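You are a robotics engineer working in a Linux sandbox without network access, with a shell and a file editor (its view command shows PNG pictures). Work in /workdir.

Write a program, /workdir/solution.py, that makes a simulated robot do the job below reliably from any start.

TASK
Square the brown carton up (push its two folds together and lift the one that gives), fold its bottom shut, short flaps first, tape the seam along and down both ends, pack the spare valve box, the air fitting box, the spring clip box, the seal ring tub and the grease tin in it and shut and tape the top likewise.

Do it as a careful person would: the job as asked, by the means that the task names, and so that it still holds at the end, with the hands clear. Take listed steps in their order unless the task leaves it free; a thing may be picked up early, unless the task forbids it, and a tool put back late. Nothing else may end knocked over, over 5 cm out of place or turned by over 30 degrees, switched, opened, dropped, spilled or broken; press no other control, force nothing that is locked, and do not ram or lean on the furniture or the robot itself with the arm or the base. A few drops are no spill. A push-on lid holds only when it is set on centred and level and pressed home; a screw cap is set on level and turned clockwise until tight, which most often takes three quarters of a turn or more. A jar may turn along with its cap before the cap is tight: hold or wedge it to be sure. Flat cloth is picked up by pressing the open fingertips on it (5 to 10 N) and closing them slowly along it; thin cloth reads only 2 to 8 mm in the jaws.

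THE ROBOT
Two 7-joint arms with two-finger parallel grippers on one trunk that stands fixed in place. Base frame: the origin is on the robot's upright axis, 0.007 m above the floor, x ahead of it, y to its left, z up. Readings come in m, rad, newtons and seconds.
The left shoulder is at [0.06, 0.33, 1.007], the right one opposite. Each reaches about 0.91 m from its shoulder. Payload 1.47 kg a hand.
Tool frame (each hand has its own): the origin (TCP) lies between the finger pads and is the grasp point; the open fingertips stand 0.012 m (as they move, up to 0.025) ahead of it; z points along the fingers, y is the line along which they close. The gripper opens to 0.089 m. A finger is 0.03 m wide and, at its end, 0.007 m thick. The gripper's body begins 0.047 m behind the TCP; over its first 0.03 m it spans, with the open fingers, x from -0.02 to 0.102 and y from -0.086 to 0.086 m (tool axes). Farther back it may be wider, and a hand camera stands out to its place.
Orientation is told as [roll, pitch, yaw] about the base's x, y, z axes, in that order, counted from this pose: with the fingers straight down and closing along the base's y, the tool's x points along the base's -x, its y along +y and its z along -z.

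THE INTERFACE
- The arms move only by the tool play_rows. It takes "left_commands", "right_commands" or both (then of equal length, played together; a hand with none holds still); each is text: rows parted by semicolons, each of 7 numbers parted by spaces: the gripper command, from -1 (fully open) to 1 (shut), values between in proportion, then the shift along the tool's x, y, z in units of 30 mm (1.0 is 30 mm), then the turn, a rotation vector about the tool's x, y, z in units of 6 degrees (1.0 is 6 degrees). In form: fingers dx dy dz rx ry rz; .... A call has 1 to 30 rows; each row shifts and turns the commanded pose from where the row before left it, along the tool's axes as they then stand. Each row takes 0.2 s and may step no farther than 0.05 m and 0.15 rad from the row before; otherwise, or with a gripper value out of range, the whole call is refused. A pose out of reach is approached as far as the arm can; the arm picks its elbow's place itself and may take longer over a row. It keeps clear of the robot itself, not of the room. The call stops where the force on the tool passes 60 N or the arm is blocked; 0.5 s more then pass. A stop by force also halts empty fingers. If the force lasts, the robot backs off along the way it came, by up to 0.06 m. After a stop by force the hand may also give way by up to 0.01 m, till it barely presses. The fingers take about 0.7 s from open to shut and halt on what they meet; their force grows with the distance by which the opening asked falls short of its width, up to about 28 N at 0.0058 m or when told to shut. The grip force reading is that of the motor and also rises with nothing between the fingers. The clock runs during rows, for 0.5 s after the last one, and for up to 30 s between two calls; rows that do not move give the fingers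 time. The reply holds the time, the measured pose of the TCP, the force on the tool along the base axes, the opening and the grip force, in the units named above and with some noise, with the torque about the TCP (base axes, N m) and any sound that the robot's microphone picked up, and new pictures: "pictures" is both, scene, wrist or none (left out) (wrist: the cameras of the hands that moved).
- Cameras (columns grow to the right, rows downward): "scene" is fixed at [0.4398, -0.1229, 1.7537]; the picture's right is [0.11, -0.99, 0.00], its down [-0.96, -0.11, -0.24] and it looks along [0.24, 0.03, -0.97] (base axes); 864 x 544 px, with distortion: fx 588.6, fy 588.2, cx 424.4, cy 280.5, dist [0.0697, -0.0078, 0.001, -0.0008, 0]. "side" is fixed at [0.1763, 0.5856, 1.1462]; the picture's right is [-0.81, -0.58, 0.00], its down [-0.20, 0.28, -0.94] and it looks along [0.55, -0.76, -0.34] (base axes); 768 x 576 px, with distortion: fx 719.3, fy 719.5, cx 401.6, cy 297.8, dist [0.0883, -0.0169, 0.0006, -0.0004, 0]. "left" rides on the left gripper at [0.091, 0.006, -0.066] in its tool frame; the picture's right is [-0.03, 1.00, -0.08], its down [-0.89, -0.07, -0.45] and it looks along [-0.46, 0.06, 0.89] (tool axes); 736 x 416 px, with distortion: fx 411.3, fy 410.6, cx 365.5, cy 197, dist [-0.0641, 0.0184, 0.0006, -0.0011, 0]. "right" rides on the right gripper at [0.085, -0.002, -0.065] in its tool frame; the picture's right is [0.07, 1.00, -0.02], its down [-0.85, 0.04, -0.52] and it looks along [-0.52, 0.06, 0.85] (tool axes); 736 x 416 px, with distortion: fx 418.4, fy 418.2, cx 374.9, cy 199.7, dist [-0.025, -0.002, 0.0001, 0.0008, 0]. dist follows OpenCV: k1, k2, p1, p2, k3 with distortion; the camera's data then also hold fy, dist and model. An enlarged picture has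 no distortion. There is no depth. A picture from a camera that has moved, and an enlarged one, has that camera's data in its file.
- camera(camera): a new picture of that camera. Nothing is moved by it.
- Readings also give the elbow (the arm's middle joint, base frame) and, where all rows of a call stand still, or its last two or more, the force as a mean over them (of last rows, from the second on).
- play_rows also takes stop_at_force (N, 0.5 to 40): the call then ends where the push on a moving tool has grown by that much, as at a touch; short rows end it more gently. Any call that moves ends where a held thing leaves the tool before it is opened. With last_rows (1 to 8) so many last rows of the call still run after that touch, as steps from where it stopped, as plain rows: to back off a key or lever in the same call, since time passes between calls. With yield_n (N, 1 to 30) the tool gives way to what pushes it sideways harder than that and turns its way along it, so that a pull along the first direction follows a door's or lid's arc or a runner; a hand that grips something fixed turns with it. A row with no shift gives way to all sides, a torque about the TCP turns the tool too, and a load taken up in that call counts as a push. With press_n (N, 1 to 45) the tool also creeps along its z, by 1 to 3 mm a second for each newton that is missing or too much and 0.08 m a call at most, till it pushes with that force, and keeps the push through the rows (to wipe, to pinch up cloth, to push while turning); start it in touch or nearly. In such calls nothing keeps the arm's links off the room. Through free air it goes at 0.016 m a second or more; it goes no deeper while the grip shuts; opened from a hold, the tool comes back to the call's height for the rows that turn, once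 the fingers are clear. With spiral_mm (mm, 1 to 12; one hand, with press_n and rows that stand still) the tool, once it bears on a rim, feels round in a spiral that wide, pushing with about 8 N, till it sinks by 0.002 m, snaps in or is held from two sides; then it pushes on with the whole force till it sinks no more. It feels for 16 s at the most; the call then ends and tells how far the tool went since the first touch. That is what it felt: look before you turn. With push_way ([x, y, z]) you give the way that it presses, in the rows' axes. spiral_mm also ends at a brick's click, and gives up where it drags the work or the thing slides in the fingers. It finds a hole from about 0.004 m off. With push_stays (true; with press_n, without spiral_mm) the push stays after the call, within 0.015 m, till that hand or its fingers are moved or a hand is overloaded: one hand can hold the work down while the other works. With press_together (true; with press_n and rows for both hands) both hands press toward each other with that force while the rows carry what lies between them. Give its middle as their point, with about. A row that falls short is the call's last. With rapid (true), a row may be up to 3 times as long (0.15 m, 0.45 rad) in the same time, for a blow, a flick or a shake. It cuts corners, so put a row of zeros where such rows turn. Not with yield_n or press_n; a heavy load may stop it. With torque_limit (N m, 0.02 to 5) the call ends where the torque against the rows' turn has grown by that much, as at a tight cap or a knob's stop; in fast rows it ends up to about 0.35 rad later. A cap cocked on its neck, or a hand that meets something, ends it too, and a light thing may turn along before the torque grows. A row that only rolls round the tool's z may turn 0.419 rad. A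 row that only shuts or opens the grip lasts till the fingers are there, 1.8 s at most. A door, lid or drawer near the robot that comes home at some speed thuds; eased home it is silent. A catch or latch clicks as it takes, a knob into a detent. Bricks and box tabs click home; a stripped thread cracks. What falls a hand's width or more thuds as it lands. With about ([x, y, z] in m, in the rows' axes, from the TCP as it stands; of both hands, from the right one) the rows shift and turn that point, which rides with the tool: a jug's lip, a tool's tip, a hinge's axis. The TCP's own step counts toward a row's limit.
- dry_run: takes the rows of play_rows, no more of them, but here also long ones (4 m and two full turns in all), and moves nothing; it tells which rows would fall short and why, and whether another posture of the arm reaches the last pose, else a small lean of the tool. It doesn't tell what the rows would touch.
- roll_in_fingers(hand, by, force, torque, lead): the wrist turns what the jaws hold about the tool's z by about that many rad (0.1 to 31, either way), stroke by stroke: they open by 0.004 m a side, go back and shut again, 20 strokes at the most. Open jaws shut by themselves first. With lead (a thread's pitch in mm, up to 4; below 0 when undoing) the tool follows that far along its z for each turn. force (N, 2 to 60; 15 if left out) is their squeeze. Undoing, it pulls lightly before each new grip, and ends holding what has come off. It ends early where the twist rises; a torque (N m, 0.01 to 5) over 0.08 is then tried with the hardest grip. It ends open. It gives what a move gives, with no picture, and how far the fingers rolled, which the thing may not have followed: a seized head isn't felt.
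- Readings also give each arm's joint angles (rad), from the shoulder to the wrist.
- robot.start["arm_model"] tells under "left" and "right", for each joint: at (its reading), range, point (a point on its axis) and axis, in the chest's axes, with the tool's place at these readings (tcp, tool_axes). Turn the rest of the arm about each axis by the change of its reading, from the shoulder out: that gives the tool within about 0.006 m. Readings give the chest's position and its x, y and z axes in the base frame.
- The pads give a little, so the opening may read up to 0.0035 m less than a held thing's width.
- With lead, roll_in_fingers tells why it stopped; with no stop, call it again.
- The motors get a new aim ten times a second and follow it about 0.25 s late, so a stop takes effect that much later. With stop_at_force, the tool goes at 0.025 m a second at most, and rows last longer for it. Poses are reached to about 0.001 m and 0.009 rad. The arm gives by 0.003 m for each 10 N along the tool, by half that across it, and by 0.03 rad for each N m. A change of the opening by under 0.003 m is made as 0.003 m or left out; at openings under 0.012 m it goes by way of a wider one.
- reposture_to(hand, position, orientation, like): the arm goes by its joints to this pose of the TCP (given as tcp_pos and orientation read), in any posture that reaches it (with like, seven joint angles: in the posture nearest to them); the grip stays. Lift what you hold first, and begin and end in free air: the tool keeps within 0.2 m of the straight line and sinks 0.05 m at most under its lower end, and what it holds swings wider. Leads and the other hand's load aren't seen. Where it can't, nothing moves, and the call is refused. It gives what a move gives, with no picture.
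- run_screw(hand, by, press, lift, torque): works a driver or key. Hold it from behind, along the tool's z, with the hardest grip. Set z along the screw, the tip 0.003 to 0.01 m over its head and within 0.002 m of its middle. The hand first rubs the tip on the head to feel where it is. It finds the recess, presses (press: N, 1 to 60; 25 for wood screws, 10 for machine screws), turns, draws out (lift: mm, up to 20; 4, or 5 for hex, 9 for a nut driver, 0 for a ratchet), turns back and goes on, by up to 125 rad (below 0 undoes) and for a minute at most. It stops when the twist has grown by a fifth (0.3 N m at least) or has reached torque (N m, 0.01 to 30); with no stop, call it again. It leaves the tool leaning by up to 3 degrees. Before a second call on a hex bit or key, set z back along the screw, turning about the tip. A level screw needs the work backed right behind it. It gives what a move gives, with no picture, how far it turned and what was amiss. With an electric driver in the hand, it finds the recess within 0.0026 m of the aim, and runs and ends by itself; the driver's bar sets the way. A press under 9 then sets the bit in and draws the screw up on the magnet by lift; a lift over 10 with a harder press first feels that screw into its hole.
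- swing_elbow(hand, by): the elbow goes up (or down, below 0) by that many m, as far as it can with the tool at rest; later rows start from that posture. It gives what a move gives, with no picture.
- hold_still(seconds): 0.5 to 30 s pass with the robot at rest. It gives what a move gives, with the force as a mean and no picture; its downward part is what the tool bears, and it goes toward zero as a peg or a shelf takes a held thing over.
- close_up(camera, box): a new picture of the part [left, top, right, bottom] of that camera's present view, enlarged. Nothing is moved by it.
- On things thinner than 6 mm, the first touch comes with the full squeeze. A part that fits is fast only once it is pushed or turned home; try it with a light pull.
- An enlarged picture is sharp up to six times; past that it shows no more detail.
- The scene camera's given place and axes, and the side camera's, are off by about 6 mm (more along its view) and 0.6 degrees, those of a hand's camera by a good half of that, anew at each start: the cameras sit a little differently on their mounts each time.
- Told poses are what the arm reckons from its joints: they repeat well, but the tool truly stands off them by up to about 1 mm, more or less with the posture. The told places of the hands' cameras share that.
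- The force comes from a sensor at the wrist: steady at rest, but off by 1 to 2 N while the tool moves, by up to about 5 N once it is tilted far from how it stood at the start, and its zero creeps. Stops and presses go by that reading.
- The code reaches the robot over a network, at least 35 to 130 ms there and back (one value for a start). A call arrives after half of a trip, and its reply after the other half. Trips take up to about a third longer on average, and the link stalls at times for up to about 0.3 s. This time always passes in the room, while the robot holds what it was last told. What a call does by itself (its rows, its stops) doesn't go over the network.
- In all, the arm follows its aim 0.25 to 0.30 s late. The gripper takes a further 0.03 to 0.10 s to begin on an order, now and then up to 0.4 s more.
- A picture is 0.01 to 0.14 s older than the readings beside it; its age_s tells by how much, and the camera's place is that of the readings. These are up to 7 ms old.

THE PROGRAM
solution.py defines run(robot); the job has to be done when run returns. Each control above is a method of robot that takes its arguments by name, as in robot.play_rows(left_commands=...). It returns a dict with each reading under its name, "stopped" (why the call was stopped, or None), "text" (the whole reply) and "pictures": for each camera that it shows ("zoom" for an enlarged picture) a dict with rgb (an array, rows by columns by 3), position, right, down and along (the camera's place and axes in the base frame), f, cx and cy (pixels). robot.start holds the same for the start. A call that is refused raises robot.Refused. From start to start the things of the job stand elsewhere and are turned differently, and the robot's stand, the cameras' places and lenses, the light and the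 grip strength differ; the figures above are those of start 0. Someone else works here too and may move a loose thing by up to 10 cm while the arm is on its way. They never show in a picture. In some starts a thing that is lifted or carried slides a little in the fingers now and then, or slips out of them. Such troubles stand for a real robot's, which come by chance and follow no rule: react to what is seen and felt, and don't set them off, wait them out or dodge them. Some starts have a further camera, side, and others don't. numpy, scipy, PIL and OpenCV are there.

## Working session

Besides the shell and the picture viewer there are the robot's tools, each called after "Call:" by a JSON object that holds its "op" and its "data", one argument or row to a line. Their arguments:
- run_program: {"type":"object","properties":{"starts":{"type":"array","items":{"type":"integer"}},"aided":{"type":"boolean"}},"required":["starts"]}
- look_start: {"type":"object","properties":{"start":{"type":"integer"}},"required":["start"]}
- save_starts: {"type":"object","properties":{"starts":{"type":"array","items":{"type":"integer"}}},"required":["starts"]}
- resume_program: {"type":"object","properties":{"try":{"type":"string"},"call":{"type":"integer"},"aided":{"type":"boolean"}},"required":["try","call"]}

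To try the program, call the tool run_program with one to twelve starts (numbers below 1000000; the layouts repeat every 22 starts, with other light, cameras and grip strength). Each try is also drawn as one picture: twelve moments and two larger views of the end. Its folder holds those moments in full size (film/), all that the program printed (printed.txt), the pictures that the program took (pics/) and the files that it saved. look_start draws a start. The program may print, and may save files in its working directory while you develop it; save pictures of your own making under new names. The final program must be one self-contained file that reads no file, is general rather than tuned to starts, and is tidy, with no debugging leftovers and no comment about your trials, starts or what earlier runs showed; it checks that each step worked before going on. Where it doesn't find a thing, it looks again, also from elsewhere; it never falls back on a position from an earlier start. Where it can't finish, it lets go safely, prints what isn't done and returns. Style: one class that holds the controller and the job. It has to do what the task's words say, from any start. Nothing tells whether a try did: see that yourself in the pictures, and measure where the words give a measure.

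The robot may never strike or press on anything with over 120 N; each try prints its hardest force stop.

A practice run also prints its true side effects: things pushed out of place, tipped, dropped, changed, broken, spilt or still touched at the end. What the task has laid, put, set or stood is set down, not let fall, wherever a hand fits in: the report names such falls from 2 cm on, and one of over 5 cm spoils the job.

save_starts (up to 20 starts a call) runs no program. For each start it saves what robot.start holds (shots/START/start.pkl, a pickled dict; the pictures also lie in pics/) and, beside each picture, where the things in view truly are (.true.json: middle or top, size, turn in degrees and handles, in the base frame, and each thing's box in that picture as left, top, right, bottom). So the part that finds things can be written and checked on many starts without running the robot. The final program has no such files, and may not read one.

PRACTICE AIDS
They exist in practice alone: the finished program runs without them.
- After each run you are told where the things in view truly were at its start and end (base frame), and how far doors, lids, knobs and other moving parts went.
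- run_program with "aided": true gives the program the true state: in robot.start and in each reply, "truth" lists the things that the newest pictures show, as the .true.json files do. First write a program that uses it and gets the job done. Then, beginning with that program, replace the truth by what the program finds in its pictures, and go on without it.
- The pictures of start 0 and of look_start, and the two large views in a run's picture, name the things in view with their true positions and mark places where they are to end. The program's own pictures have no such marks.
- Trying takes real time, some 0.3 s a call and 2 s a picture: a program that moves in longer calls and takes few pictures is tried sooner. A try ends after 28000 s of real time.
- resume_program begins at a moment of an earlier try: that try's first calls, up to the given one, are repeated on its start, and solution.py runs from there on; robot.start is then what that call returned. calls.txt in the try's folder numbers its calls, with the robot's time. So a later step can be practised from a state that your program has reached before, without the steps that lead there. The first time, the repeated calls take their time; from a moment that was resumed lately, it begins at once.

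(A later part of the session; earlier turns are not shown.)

```bash
cd /workdir && dev/chk.sh 086; grep -c "no seal" runs/086_start189/log.txt; cp -r src v/src_086; python3 dev/build.py final; python3 dev/unused.py; grep -n "dbg\|open(\|pickle\|truth\|print(" solution.py; wc -l solution.py; python3 -m pyflakes solution.py 2>&1 | head -3; cp solution.py v/final_087.py; cat src/b_ctl.py; sed -n 298,560p src/d_job.py
```

```text
05-11:18
== 189 9 END 514 t 940
! 341 what the left hand held has slipped out pick:1198<pack_item:1848<pack:1835
12 open_sleeve:1320<square_up:1262 left
7 open_sleeve:1318<square_up:1262 left
0
unused def run
unused def __init__
1958:                print(f"Stopped: {error}. Not done:", "; ".join(name for name, *_ in steps[done:]))
1964:                print(f"The {hand} hand is not clear: {error}.")
1968 solution.py
python3.13: No module named pyflakes


class CartonPacker:
    """The controller and the job. A step that cannot be done raises RuntimeError."""

    def __init__(self, robot):
        self.robot = robot
        self.now = robot.start
        self.arms = {hand: self.read_arm(hand) for hand in HANDS}
        self.aim = {hand: self.pose(hand) for hand in HANDS}
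        self.opening = {hand: self.now[hand + "_opening"] for hand in HANDS}
        self.holding = {hand: False for hand in HANDS}
        self.sounds = []
        self.whites = {}  # the table's colour in each camera
        self.mounts = {hand: np.zeros(6) for hand in HANDS}  # the shift and turn by which each camera is off
        self.table = 0.76  # its height: a guess for the first look, then felt
        self.edges = []  # its front and left edge, each as an inward normal and a distance
        self.spot = np.array([0.63, -0.15, self.table])  # where on it the carton is worked on
        self.askew = 150  # the heading of the carton's length for folding, packing and taping
        self.brink = None  # where by its front edge a fallen tape gun is brought
        self.foot, self.heading, self.middle = None, ACROSS, ON_SIDE  # how the carton rests
        self.folded = []  # the rests in which its upper flaps have been folded
        self.seam_held = False  # whether the left hand keeps the flaps down
        self.items = {}  # those that are on the table
        self.packed = []
        self.gun = None  # the tape gun's pose on the table
        self.gun_home = None
        self.gun_in_hand = grip_on_gun()
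        self.gun_as_gripped = None  # the slip that the camera tells while there is none
        self.handle_width = None  # the opening with which it was gripped
        self.gun_weight = None  # the force that the wrist reads while the gun touches nothing

    # ------------------------------------------------------------------------------------------------ kinematics

    def read_arm(self, hand):
        start = self.robot.start
        model = start["arm_model"][hand]
        axes, origin = np.array(start["chest axes"]), np.array(start["chest position"])
        return dict(at=np.array(model["at"]), range=np.array(model["range"]).T,
                    points=np.array(model["point"]) @ axes + origin,
                    axes=np.array([unit(axis) for axis in np.array(model["axis"]) @ axes]),
                    tcp=np.array(model["tcp"]) @ axes + origin,
                    rotation=Rotation.from_matrix((np.array(model["tool_axes"]) @ axes).T).as_matrix())

    def forward(self, hand, joints):
        """The tool's pose at these joint angles, and the Jacobian."""
        arm = self.arms[hand]
        turns = Rotation.from_rotvec(arm["axes"] * (joints - arm["at"])[:, None]).as_matrix()
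        rotation, shift = np.eye(3), np.zeros(3)
        points, axes = np.empty((7, 3)), np.empty((7, 3))
        for i in range(7):
            points[i], axes[i] = rotation @ arm["points"][i] + shift, rotation @ arm["axes"][i]
            rotation = rotation @ turns[i]
            shift = points[i] - rotation @ arm["points"][i]
        tcp = rotation @ arm["tcp"] + shift
        return (tcp, rotation @ arm["rotation"]), np.vstack([np.cross(axes, tcp - points).T, 0.3 * axes.T])

    def inverse(self, hand, pose, like=None):
        """Joint angles for a pose, near a posture; by default the one with the elbow up."""
        if like is None:
            side = 1 if hand == "left" else -1
            bearing = self.bearing(hand, pose[0])
            roll = wrap(heading_of(pose[1][:, 0]) - bearing)
            like = [-side * np.radians(bearing), 0.4, 0, 1.5, 0, 1.0, side * np.radians(roll)]
        joints = np.array(like, float)
        low, high = self.arms[hand]["range"]
        for _ in range(200):
            (tcp, rotation), jacobian = self.forward(hand, joints)
            error = np.append(pose[0] - tcp, 0.3 * Rotation.from_matrix(pose[1] @ rotation.T).as_rotvec())
            size = np.linalg.norm(error)
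            if size < 3e-4:
                return joints
            step = jacobian.T @ np.linalg.solve(jacobian @ jacobian.T + (1e-5 + 0.02 * size) * np.eye(6), error)
            joints = np.clip(joints + step * min(1, 0.4 / np.abs(step).max()), low + 0.02, high - 0.02)
        raise RuntimeError(f"the {hand} arm does not reach {np.round(pose[0], 3)}")

    def bearing(self, hand, point):
        return heading_of(point - self.arms[hand]["points"][0])

    def overreach(self, hand, pose):
        """By how much the wrist is too far from the shoulder in a pose."""
        along = pose[1][:, 2]
        wrist = pose[0] - 0.247 * along - self.arms[hand]["points"][0]
        return max(np.linalg.norm(wrist - 0.076 * unit(wrist - along * (wrist @ along))) - 0.632, 0)

    def within_reach(self, hand, pose):
        return self.overreach(hand, pose) == 0

    def reachable(self, hand, pose):
        """A pose, drawn level toward the shoulder if it is too far from it."""
        return shifted(pose, -1.6 * self.overreach(hand, pose) * level(self.bearing(hand, pose[0])))

    # ---------------------------------------------------------------------------------------------------- motion

    def call(self, control, **arguments):
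        """Uses one of the robot's controls, takes in its reply, and checks that nothing held is lost."""
        reply = getattr(self.robot, control)(**arguments)
        if "left_tcp_pos" in reply:
            self.now = reply
        if reply.get("stopped") or "out of reach" in reply["text"]:
            self.aim = {hand: self.pose(hand) for hand in HANDS}
        for line in reply["text"].splitlines():
            if line.startswith("heard:"):
                self.sounds += [sound.strip() for sound in line[6:].split(",")]
        for hand in HANDS:
            if self.holding[hand] and not self.has_hold(hand):
                self.holding[hand] = False
                self.aim[hand] = self.pose(hand)
                raise RuntimeError(f"what the {hand} hand held has slipped out")
        return reply

    def pose(self, hand):
        rotation = Rotation.from_euler("xyz", self.now[hand + "_orientation"]).as_matrix() @ DOWN
        return np.array(self.now[hand + "_tcp_pos"]), rotation

    def force(self, hand):
        return np.array(self.now[hand + "_wrist_force"])

    def has_hold(self, hand):
        return self.now[hand + "_opening"] > 0.004 and self.now[hand + "_finger_force"] > 1.5

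    def move(self, speed=0.2, spin=40, **ways):
        """Takes the hands named (left=, right=) through a pose or a list of poses, in step.

        With stop_at_force, it returns whether a touch ended the move.
        """
        options = {key: ways.pop(key) for key in list(ways) if key not in HANDS}
        ways = {hand: [way] if isinstance(way, tuple) else way for hand, way in ways.items()}
        steps, last = [], {hand: self.aim[hand] for hand in ways}
        for poses in zip(*ways.values()):
            goal = dict(zip(ways, poses))
            shifts = {hand: goal[hand][0] - last[hand][0] for hand in ways}
            turns = {hand: Rotation.from_matrix(last[hand][1].T @ goal[hand][1]).as_rotvec() for hand in ways}
            seconds = max(max(np.linalg.norm(shifts[hand]) / speed, np.degrees(np.linalg.norm(turns[hand])) / spin)
                          for hand in ways)
            for part in np.linspace(0, 1, int(seconds / 0.2) + 2)[1:]:
                steps.append({hand: (last[hand][0] + part * shifts[hand],
                                     last[hand][1] @ Rotation.from_rotvec(part * turns[hand]).as_matrix())
                              for hand in ways})
            last = goal
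        for first in range(0, len(steps), 30):
            chunk = steps[first:first + 30]
            commands = {hand + "_commands": ";".join(self.row(hand, step[hand]) for step in chunk) for hand in ways}
            reply = self.call("play_rows", **commands, **options)
            if "out of reach" in reply["text"]:
                raise RuntimeError("a pose was out of reach")
            if not reply["stopped"]:
                continue
            if "left the tool" not in reply["stopped"]:
                if "stop_at_force" in options:
                    return True
                raise RuntimeError("a move was stopped: " + reply["stopped"])
            done = np.argmin([sum(np.linalg.norm(step[hand][0] - self.aim[hand][0])
                                  + 0.1 * np.linalg.norm(step[hand][1] - self.aim[hand][1]) for hand in ways)
                              for step in chunk])
            rest = {hand: [step[hand] for step in steps[first + done:]] for hand in ways}
            return self.move(speed, spin, **rest, **options)
        return False

    def row(self, hand, pose):
        """The row that takes a hand on from its aim to a pose, which becomes its aim."""
        position, rotation = self.aim[hand]
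        self.aim[hand] = pose
        numbers = [np.clip(1 - 2 * self.opening[hand] / OPEN, -1, 1), *(rotation.T @ (pose[0] - position) / 0.03),
                   *(Rotation.from_matrix(rotation.T @ pose[1]).as_rotvec(degrees=True) / 6)]
        return " ".join(f"{number:.5f}" for number in numbers)

    def move_pairs(self, pairs, **options):
        return self.move(left=[pair[0] for pair in pairs], right=[pair[1] for pair in pairs], **options)

    def shift(self, hand, *steps, **options):
        """Moves a hand by one vector after another."""
        return self.move(**{hand: [shifted(self.aim[hand], by) for by in np.cumsum(steps, axis=0)]}, **options)

    def fingers(self, hand, opening):
        self.opening[hand] = opening
        self.move(**{hand: self.aim[hand]})

    def travel(self, hand, pose, like=None):
        """Takes an arm through free air to a pose, in a chosen posture."""
        if all(np.allclose(new, old, atol=0.01) for new, old in zip(pose, self.aim[hand])):
            return
        goal = self.inverse(hand, pose, like)
        for parts in (1, 3, 8):
            start = np.array(self.now[hand + "_joint angles"])
            try:
                for part in range(1, parts + 1):
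                    joints = start + (goal - start) * part / parts
                    self.reposture(hand, pose if part == parts else self.forward(hand, joints)[0], joints)
                return
            except self.robot.Refused:
                continue
        raise RuntimeError(f"the {hand} arm found no way to {np.round(pose[0], 3)}")

    def reposture(self, hand, pose, joints):
        for _ in range(3):
            reply = self.call("reposture_to", hand=hand, position=pose[0].tolist(), like=joints.tolist(),
                              orientation=Rotation.from_matrix(pose[1] @ DOWN).as_euler("xyz").tolist())
            self.aim[hand] = self.pose(hand)
            if not reply["stopped"]:
                return
            if "left the tool" not in reply["stopped"]:
                break
        raise RuntimeError("a move was stopped: " + reply["stopped"])

    def rest(self, hand):
        self.travel(hand, resting(hand))

    def hooking(self, hand, top, to_edge, way, *obstacles):
        """The pose from which to drag a thing by a vector: behind its edge or, if that is too far off, on its top."""
        choices = []
        for behind, twist, pitch in itertools.product((True, False), (0, 25, 50, 75), (20, 35, 45, 52, 58)):
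            heading = self.bearing(hand, top) + twist
            offset = to_edge + 0.009 + 0.016 * abs(sin(heading - heading_of(way)))
            pose = touching(top - (offset * unit(way) + 0.007 * Z if behind else 0.01 * Z), Z, tool(heading, pitch))
            points = np.vstack([hand_points(shifted(pose, part * way), 0.02) for part in np.linspace(0, 1, 5)])
            room = min([0.04] + [distance_to(thing, points).min() for thing in obstacles])
            if room > 0.01:
                choices.append((pose, -self.overreach(hand, pose), behind, room))
        if not choices:
            raise RuntimeError("a thing lies where the fingers cannot get at it")
        return max(choices, key=lambda choice: choice[1:])[0]

    def drag(self, hand, pose, way, opening=0.02, press=20):
        """Lowers the fingers to a pose and slides a thing by a vector; if they land on it, they press on it."""
        self.fingers(hand, opening)
        self.travel(hand, shifted(pose, 0.09 * Z))
        self.move(**{hand: shifted(pose, 0.06 * Z)}, speed=0.05)
        if self.move(**{hand: pose}, stop_at_force=3):
            if self.pose(hand)[0][2] - pose[0][2] > 0.028:
                raise RuntimeError("something is in the fingers' way")
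            self.shift(hand, -press / STIFFNESS * Z, speed=0.04)
        self.shift(hand, way + 0.009 * unit(way), speed=0.07)
        self.shift(hand, 0.1 * Z)

    def at_folds(self, angle, force, across=(0, 0)):
        """The poses in which the hands push on the sleeve's two folds with a force, while it is open by an angle."""
        edge, give, climb = np.array([-0.015, 0, 0.0215]), force / STIFFNESS, np.interp(angle, [55, 90], [0, 0.06])
        left = self.at(HALF_LENGTH + 0.002 - give - climb * cos(angle), across[0], 0.001 + climb * sin(angle))
        right = self.at(give - HALF_LENGTH - 0.003 - 2 * HALF_WIDTH * cos(angle), across[1],
                        2 * HALF_WIDTH * sin(angle) - 0.005 - angle / 15000)
        return (placed(left, tool(self.heading, -np.clip(angle - 60, 0, 35)), edge),
                placed(right, tool(self.heading - 180), edge))

    def room_by_gun(self, pose, opening):
        """How far the right hand keeps from the gun in a pose."""
        origin, axes = self.gun
        points = np.vstack([hand_points(pose, opening), hand_points(pose, 0.4 * opening)])
        parts = [block(origin + axes @ [x, y, 0], heading_of(axes[:, 0]), (length, width, 0.04), length == width)
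                 for x, y, length, width in GUN_PARTS]
        return min(distance_to(part, points).min() for part in parts)

    def plan_clasp(self):
        """How far off its middle each hand reaches its fold of the flat carton and keeps clear of the gun, or None."""
        choices = []
        for across in itertools.product((0, -0.04, 0.04, -0.07, 0.07, -0.1, 0.1), repeat=2):
            poses = self.at_folds(2, -16, across)
            room = self.room_by_gun(poses[1], 0.055)
            if np.ptp(across) < 0.15 and room > 0.003 and all(map(self.within_reach, HANDS, poses)):
                choices.append((min(room, 0.009) - 0.001 * (np.abs(across).sum() + 2 * np.ptp(across)), across))
        return max(choices)[1] if choices else None

    def nudge_sleeve(self):
        """Slides the flat carton away from the gun: by its right fold if the shut fingers fit in, else by its face."""
        fold = -HALF_LENGTH - 2 * HALF_WIDTH
        places = [(fold - 0.015, across) for across in sorted(np.linspace(-0.12, 0.12, 13), key=abs)]
        choices = [*itertools.product((0.012, 0.003), places), (0, (fold + 0.12, 0))]
        for (room, place), pitch in itertools.product(choices, (0, 15, 30, 45)):
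            pose = touching(self.at(*place, 0.002), Z, tool(self.heading - 90, pitch))
            if self.within_reach("right", shifted(pose, 0.09 * Z)) and self.room_by_gun(pose, 0) > room:
                self.drag("right", pose, 0.045 * level(self.heading), opening=0)
                return
        raise RuntimeError("the flat carton cannot be reached")

    def open_sleeve(self):
        """Slides the flat carton to the spot between both hands.

        If they have the folds by their middle, they then push these together and lift the right one, which gives.
        """
        self.look_for_gun()
        across = self.plan_clasp()
        if across is None:
            self.nudge_sleeve()
            return
        beside = self.at_folds(2, -16, across)
        for hand, pose in zip(HANDS[::-1], beside[::-1]):
            self.travel(hand, shifted(pose, 0.09 * Z - 0.02 * X))
            self.fingers(hand, 0.055)
        self.move_pairs([[shifted(pose, height * Z) for pose in beside] for height in (0.08, 0.065)], speed=0.1)
        if not self.move_pairs([[shifted(pose, 0.002 * Z) for pose in beside]], stop_at_force=4):
            self.move_pairs([self.at_folds(2, force, across) for force in (-8, 7)], speed=0.025)
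            self.foot, self.heading = self.spot, ACROSS
            self.move_pairs([self.at_folds(2, 7, across)], speed=0.06, spin=10)
            if any(across):
                self.move_pairs([self.at_folds(2, -10, across)], speed=0.05)
            else:
                self.move_pairs([self.at_folds(2, 24)], speed=0.025)
                arc = [(5, 24), (10, 18), (20, 10), (30, 6), (45, 4), (60, 3), (75, 2), (90, 1), (100, 1)]
                self.move_pairs([self.at_folds(*step) for step in arc], speed=0.045)
                back = [(85, -4), (70, -4), (55, -4), (40, -4), (25, -25)]
                self.move_pairs([self.at_folds(*step) for step in back], speed=0.1)
        self.move(**{hand: shifted(self.aim[hand], 0.15 * Z + side * 0.03 * level(self.heading) - 0.02 * X)
                     for hand, side in zip(HANDS, (1, -1))})

    def set_creases(self):
        """Pins the half open carton by a flap and folds it well past square, so that it springs back to square."""
        away, edge = level(self.heading - 90), np.array([-0.015, 0, 0.0215])
        pin = placed(self.at(-0.02, -0.121, 0), tool(self.heading - 180, 0, 55))
        self.travel("left", shifted(pin, 0.11 * Z - 0.09 * away), POSTURE_PIN)
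        self.fingers("left", 0)
        self.move(left=[shifted(pin, 0.018 * Z - 0.03 * away), shifted(pin, 0.018 * Z)], speed=0.1)
        self.move(left=shifted(pin, -0.003 * Z), speed=0.03)

        def on_fold(angle, gap=0.003):
            point = self.at(-HALF_LENGTH - gap - 2 * HALF_WIDTH * cos(angle), 0, 2 * HALF_WIDTH * sin(angle) - 0.012)
            return placed(point, tool(self.heading - 180, -20), edge)

        def on_wall(angle, gap=BOARD):
            point = self.at(-HALF_LENGTH - 0.158 * cos(angle) - gap * sin(angle), 0,
                            BOARD + 0.158 * sin(angle) - gap * cos(angle))
            return placed(point, tool(self.heading - 180, -np.clip(110 - angle, 0, 20)), edge)

        self.travel("right", shifted(on_fold(16, 0.02), 0.15 * Z))
        self.fingers("right", 0.055)
        self.move(right=on_fold(16, 0.02))
        self.move(right=[on_fold(angle) for angle in (20, 35, 50, 70, 85)]
                  + [on_wall(angle) for angle in (95, 105, 120, 135)], speed=0.07)
        self.call("hold_still", seconds=14)
        self.move(right=[on_wall(angle, 0.008) for angle in (120, 100, 80, 65)], speed=0.08)
        self.shift("right", 0.12 * Z)
        self.shift("left", 0.022 * Z, -0.06 * away, 0.2 * Z + 0.15 * Y)

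    # ------------------------------------------------------------------------------------------ turning it about

    @staticmethod
    def clasp(point, heading, pitch, inward, gap):
        """The poses of both hands with their fingertips a gap away from the carton's end walls."""
        return [touching(point + side * (HALF_LENGTH + BOARD + gap) * level(heading), side * level(heading),
                         tool(heading - 90, pitch) @ turn(X, -side * inward)) for side in (1, -1)]

    def tip_over(self, *rests):
        """Tips the carton away from the robot between both hands, a quarter turn for each rest that is given."""
        def hands(foot, heading, height, tipped, gap):
            offset = turn(level(heading), tipped) @ (0.03 * Z - 0.03 * level(heading - 90))
            return self.clasp(foot + height * Z + offset, heading, 75 - tipped, 65, gap)

        for hand, pose in zip(HANDS, hands(self.foot, self.heading, 0.21, 0, 0.06)):
            self.travel(hand, pose, POSTURE_TIP[hand])
            self.fingers(hand, 0)
        for middle in rests:
            here = (self.foot, self.heading)
            self.move_pairs([hands(*here, 0.19, 0, 0.05), hands(*here, self.middle, 0, 0.04)], speed=0.1)
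            before = self.force("left") - self.force("right")
            self.move_pairs([hands(*here, self.middle, 0, -0.007)], speed=0.05)
            if (self.force("left") - self.force("right") - before) @ level(self.heading) < 5:
                raise RuntimeError("the carton was not felt between the hands")
            self.move_pairs([hands(self.foot + part * (self.spot - self.foot),
                                   self.heading + part * (ACROSS - self.heading), 0.19, 90 * part, -0.007)
                             for part in np.linspace(0, 1, 7)] + [hands(self.spot, ACROSS, middle + 0.012, 90, -0.007)],
                            speed=0.15, spin=35)
            self.foot, self.heading, self.middle = self.spot, ACROSS, middle
            self.move_pairs([hands(self.spot, ACROSS, middle - 0.002, 90, -0.007)], speed=0.03)
            self.move_pairs([hands(self.spot, ACROSS, middle, 90, 0.03)], speed=0.06)
            self.move_pairs([hands(self.spot, ACROSS, 0.21, tipped, 0.06) for tipped in (90, 45, 0)])
        self.move_pairs([hands(self.spot, ACROSS, 0.3, 0, 0.08)])

    def turn_askew(self):
        """Turns the open carton on the spot, by its near long flap."""
        def pinch(part):
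            heading = self.heading + part * (self.askew - self.heading)
            point = self.foot + part * (self.spot - self.foot) - (HALF_WIDTH + BOARD / 2) * level(heading - 90)
            return point + (self.middle + HALF_HEIGHT + 0.07) * Z, tool(heading - 180)

        for _ in range(4):
            self.look_at_carton(shut=False)
            if np.linalg.norm(self.foot - self.spot) < 0.02 and abs(self.heading - self.askew) < 5:
                return
            self.travel("right", shifted(pinch(0), 0.09 * Z))
            self.fingers("right", 0.06)
            self.move(right=pinch(0), speed=0.1)
            self.fingers("right", 0)
            lag = 0.045 * level(self.askew) * (self.middle == ON_FLAPS)  # with no bottom yet, its far wall trails
            self.move(right=[shifted(pinch(part), part * lag) for part in np.linspace(0, 1, 7)] + [pinch(1)],
                      speed=0.05, spin=30)
            self.fingers("right", 0.04)
            self.shift("right", 0.09 * Z)
            self.foot, self.heading = self.spot, self.askew
        raise RuntimeError("the carton could not be turned")

    def turn_shut(self, goal):
        """Turns the carton on the spot to a heading, between both hands, once its flaps are folded."""
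        def hands(part, gap, lift=0):
            heading = self.heading + part * (goal - self.heading)
            point = self.foot + part * (self.spot - self.foot) - 0.02 * level(heading - 90)
            return self.clasp(point + (self.middle + HALF_HEIGHT - 0.012 + lift) * Z, heading, 40, 0, gap)

        if np.linalg.norm(self.foot - self.spot) < 0.03 and abs(self.heading - goal) < 8:
            return
        for hand, pose in zip(HANDS[::-1], hands(0, 0.022, 0.07)[::-1]):
            self.travel(hand, pose)
            self.fingers(hand, 0)
        self.move_pairs([hands(0, 0.022, 0.04), hands(0, 0.022), hands(0, -0.001)], speed=0.04)
        self.move_pairs([hands(part, -0.001) for part in np.linspace(0, 1, 11)], speed=0.1, spin=25)
        self.move_pairs([hands(1, 0.025)], speed=0.05)
        self.move_pairs([hands(1, 0.06, 0.1)])
        self.foot, self.heading = self.spot, goal
        self.look_at_carton(shut=True)

    def stand_bottom_up(self):
        if self.middle == ON_SIDE:
            self.square_up()
            self.tip_over(ON_FLAPS)
        self.turn_askew()

    def stand_upright(self):
        if self.middle == ON_FLAPS:
            self.look_at_carton(shut=True)
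            self.turn_shut(ACROSS)
            self.tip_over(ON_SIDE, ON_BOTTOM)
        elif self.middle == ON_SIDE:
            self.look_at_sleeve()
            self.tip_over(ON_BOTTOM)
        self.turn_askew()

    # ------------------------------------------------------------------------------------------ folding the flaps

    def on_short_flap(self, end, angle, radius, across):
        """A point on the outside of the near (1) or far (-1) short flap, and the normal there."""
        out = end * level(self.heading)
        normal = cos(angle) * out + sin(angle) * Z
        hinge = self.at(end * (HALF_LENGTH + BOARD / 2), across, self.middle + HALF_HEIGHT - SHORT_DROP)
        return hinge + radius * (cos(angle) * Z - sin(angle) * out) + BOARD / 2 * normal, normal

    def on_long_flap(self, hand, angle, inset=None, gap=0):
        """The pose of a hand on its long flap: on the edge, firmly enough to lead it by friction, or inset from it."""
        if hand == "left":
            side, along, rotation = 1, 0.07, tool(self.heading - 90, 0, -20)
        else:
            side, along, rotation = -1, -0.03, tool(self.heading + 90, -22)
        radius = FLAP - (inset or np.interp(angle, [0, 30, 60, 90], [0.0095, 0.0055, 0.0025, 0.0005]))
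        across = HALF_WIDTH + BOARD / 2 + (BOARD / 2 + gap) * cos(angle) - radius * sin(angle)
        height = self.middle + HALF_HEIGHT + radius * cos(angle) + (BOARD / 2 + gap) * sin(angle)
        return placed(self.at(along, side * across, height), rotation)

    def fold_shut(self):
        """Folds the four flaps that stand up. It ends with the left hand pressing on the seam."""
        if self.middle in self.folded:
            self.shut_long_flaps()
            return
        self.fold_short_flaps()
        self.fold_long_flaps()
        self.folded.append(self.middle)
        self.close_seam()

    def fold_short_flaps(self):
        """Folds both short flaps down together; the open right hand then spans the gap and holds the two.

        The left hand pushes a little nearer to the robot than the right one, which keeps the carton square.
        """
        def near_flap(angle, gap=0):
            point, normal = self.on_short_flap(1, angle, np.interp(angle, [20, 55], [0.068, 0.045]), -0.047)
            return touching(point + gap * normal, normal, tool(self.heading - 195, 50))

        def far_flap(angle, gap=0):
            point, normal = self.on_short_flap(-1, angle, np.interp(angle, [40, 90], [0.073, 0.076]), -0.036)
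            rotation = tool(self.heading + 90, -12, np.interp(angle, [0, 48], [18, 0]))
            return placed(point + gap * normal, rotation, np.array([0.0135, -0.046, 0.012]))

        self.travel("right", self.reachable("right", shifted(far_flap(0, 0.024), 0.08 * Z)))
        self.fingers("right", OPEN)
        self.travel("left", shifted(near_flap(0, 0.016), 0.07 * Z))
        self.fingers("left", 0)
        self.move(left=near_flap(0, 0.016), right=far_flap(0, 0.024), speed=0.1)
        free = self.force("left") + self.force("right")
        angles = [(0, 0), (15, 15), (32, 28), (50, 38), (68, 48), (85, 60), (100, 75), (100, 90)]
        way = [(near_flap(near), far_flap(far)) for near, far in angles] + [(near_flap(100), far_flap(90, -0.011))]
        self.move_pairs(way[:4], speed=0.05)
        for _ in range(4):
            self.move_pairs(way[4:], speed=0.05)
            if (self.force("left") + self.force("right") - free)[2] < 20:
                break
            self.move_pairs(way[:2:-1], speed=0.07)  # they have caught on the long walls, and come free as they rise
        else:
            raise RuntimeError("the short flaps jam")
        self.shift("left", 0.03 * Z + 0.02 * level(self.heading), 0.12 * Z + 0.04 * level(self.heading))
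        self.travel("left", shifted(self.aim["left"], 0.02 * Z))  # brings the elbow back up

    def fold_long_flaps(self):
        """Half folded, the left long flap keeps the short ones down, and the right hand is free for its own."""
        self.move(left=shifted(self.on_long_flap("left", 0), 0.04 * Z))
        free = self.force("left")
        self.move(left=[self.on_long_flap("left", angle) for angle in (0, 5, 15, 30, 40, 50)], speed=0.045)
        if np.linalg.norm(self.force("left") - free) < 2.5:
            raise RuntimeError("a long flap did not follow the fingers")
        self.shift("right", -0.12 * self.aim["right"][1][:, 2], speed=0.12)
        self.opening["right"] = 0
        self.move(right=shifted(self.on_long_flap("right", 0), 0.03 * Z), speed=0.05)
```

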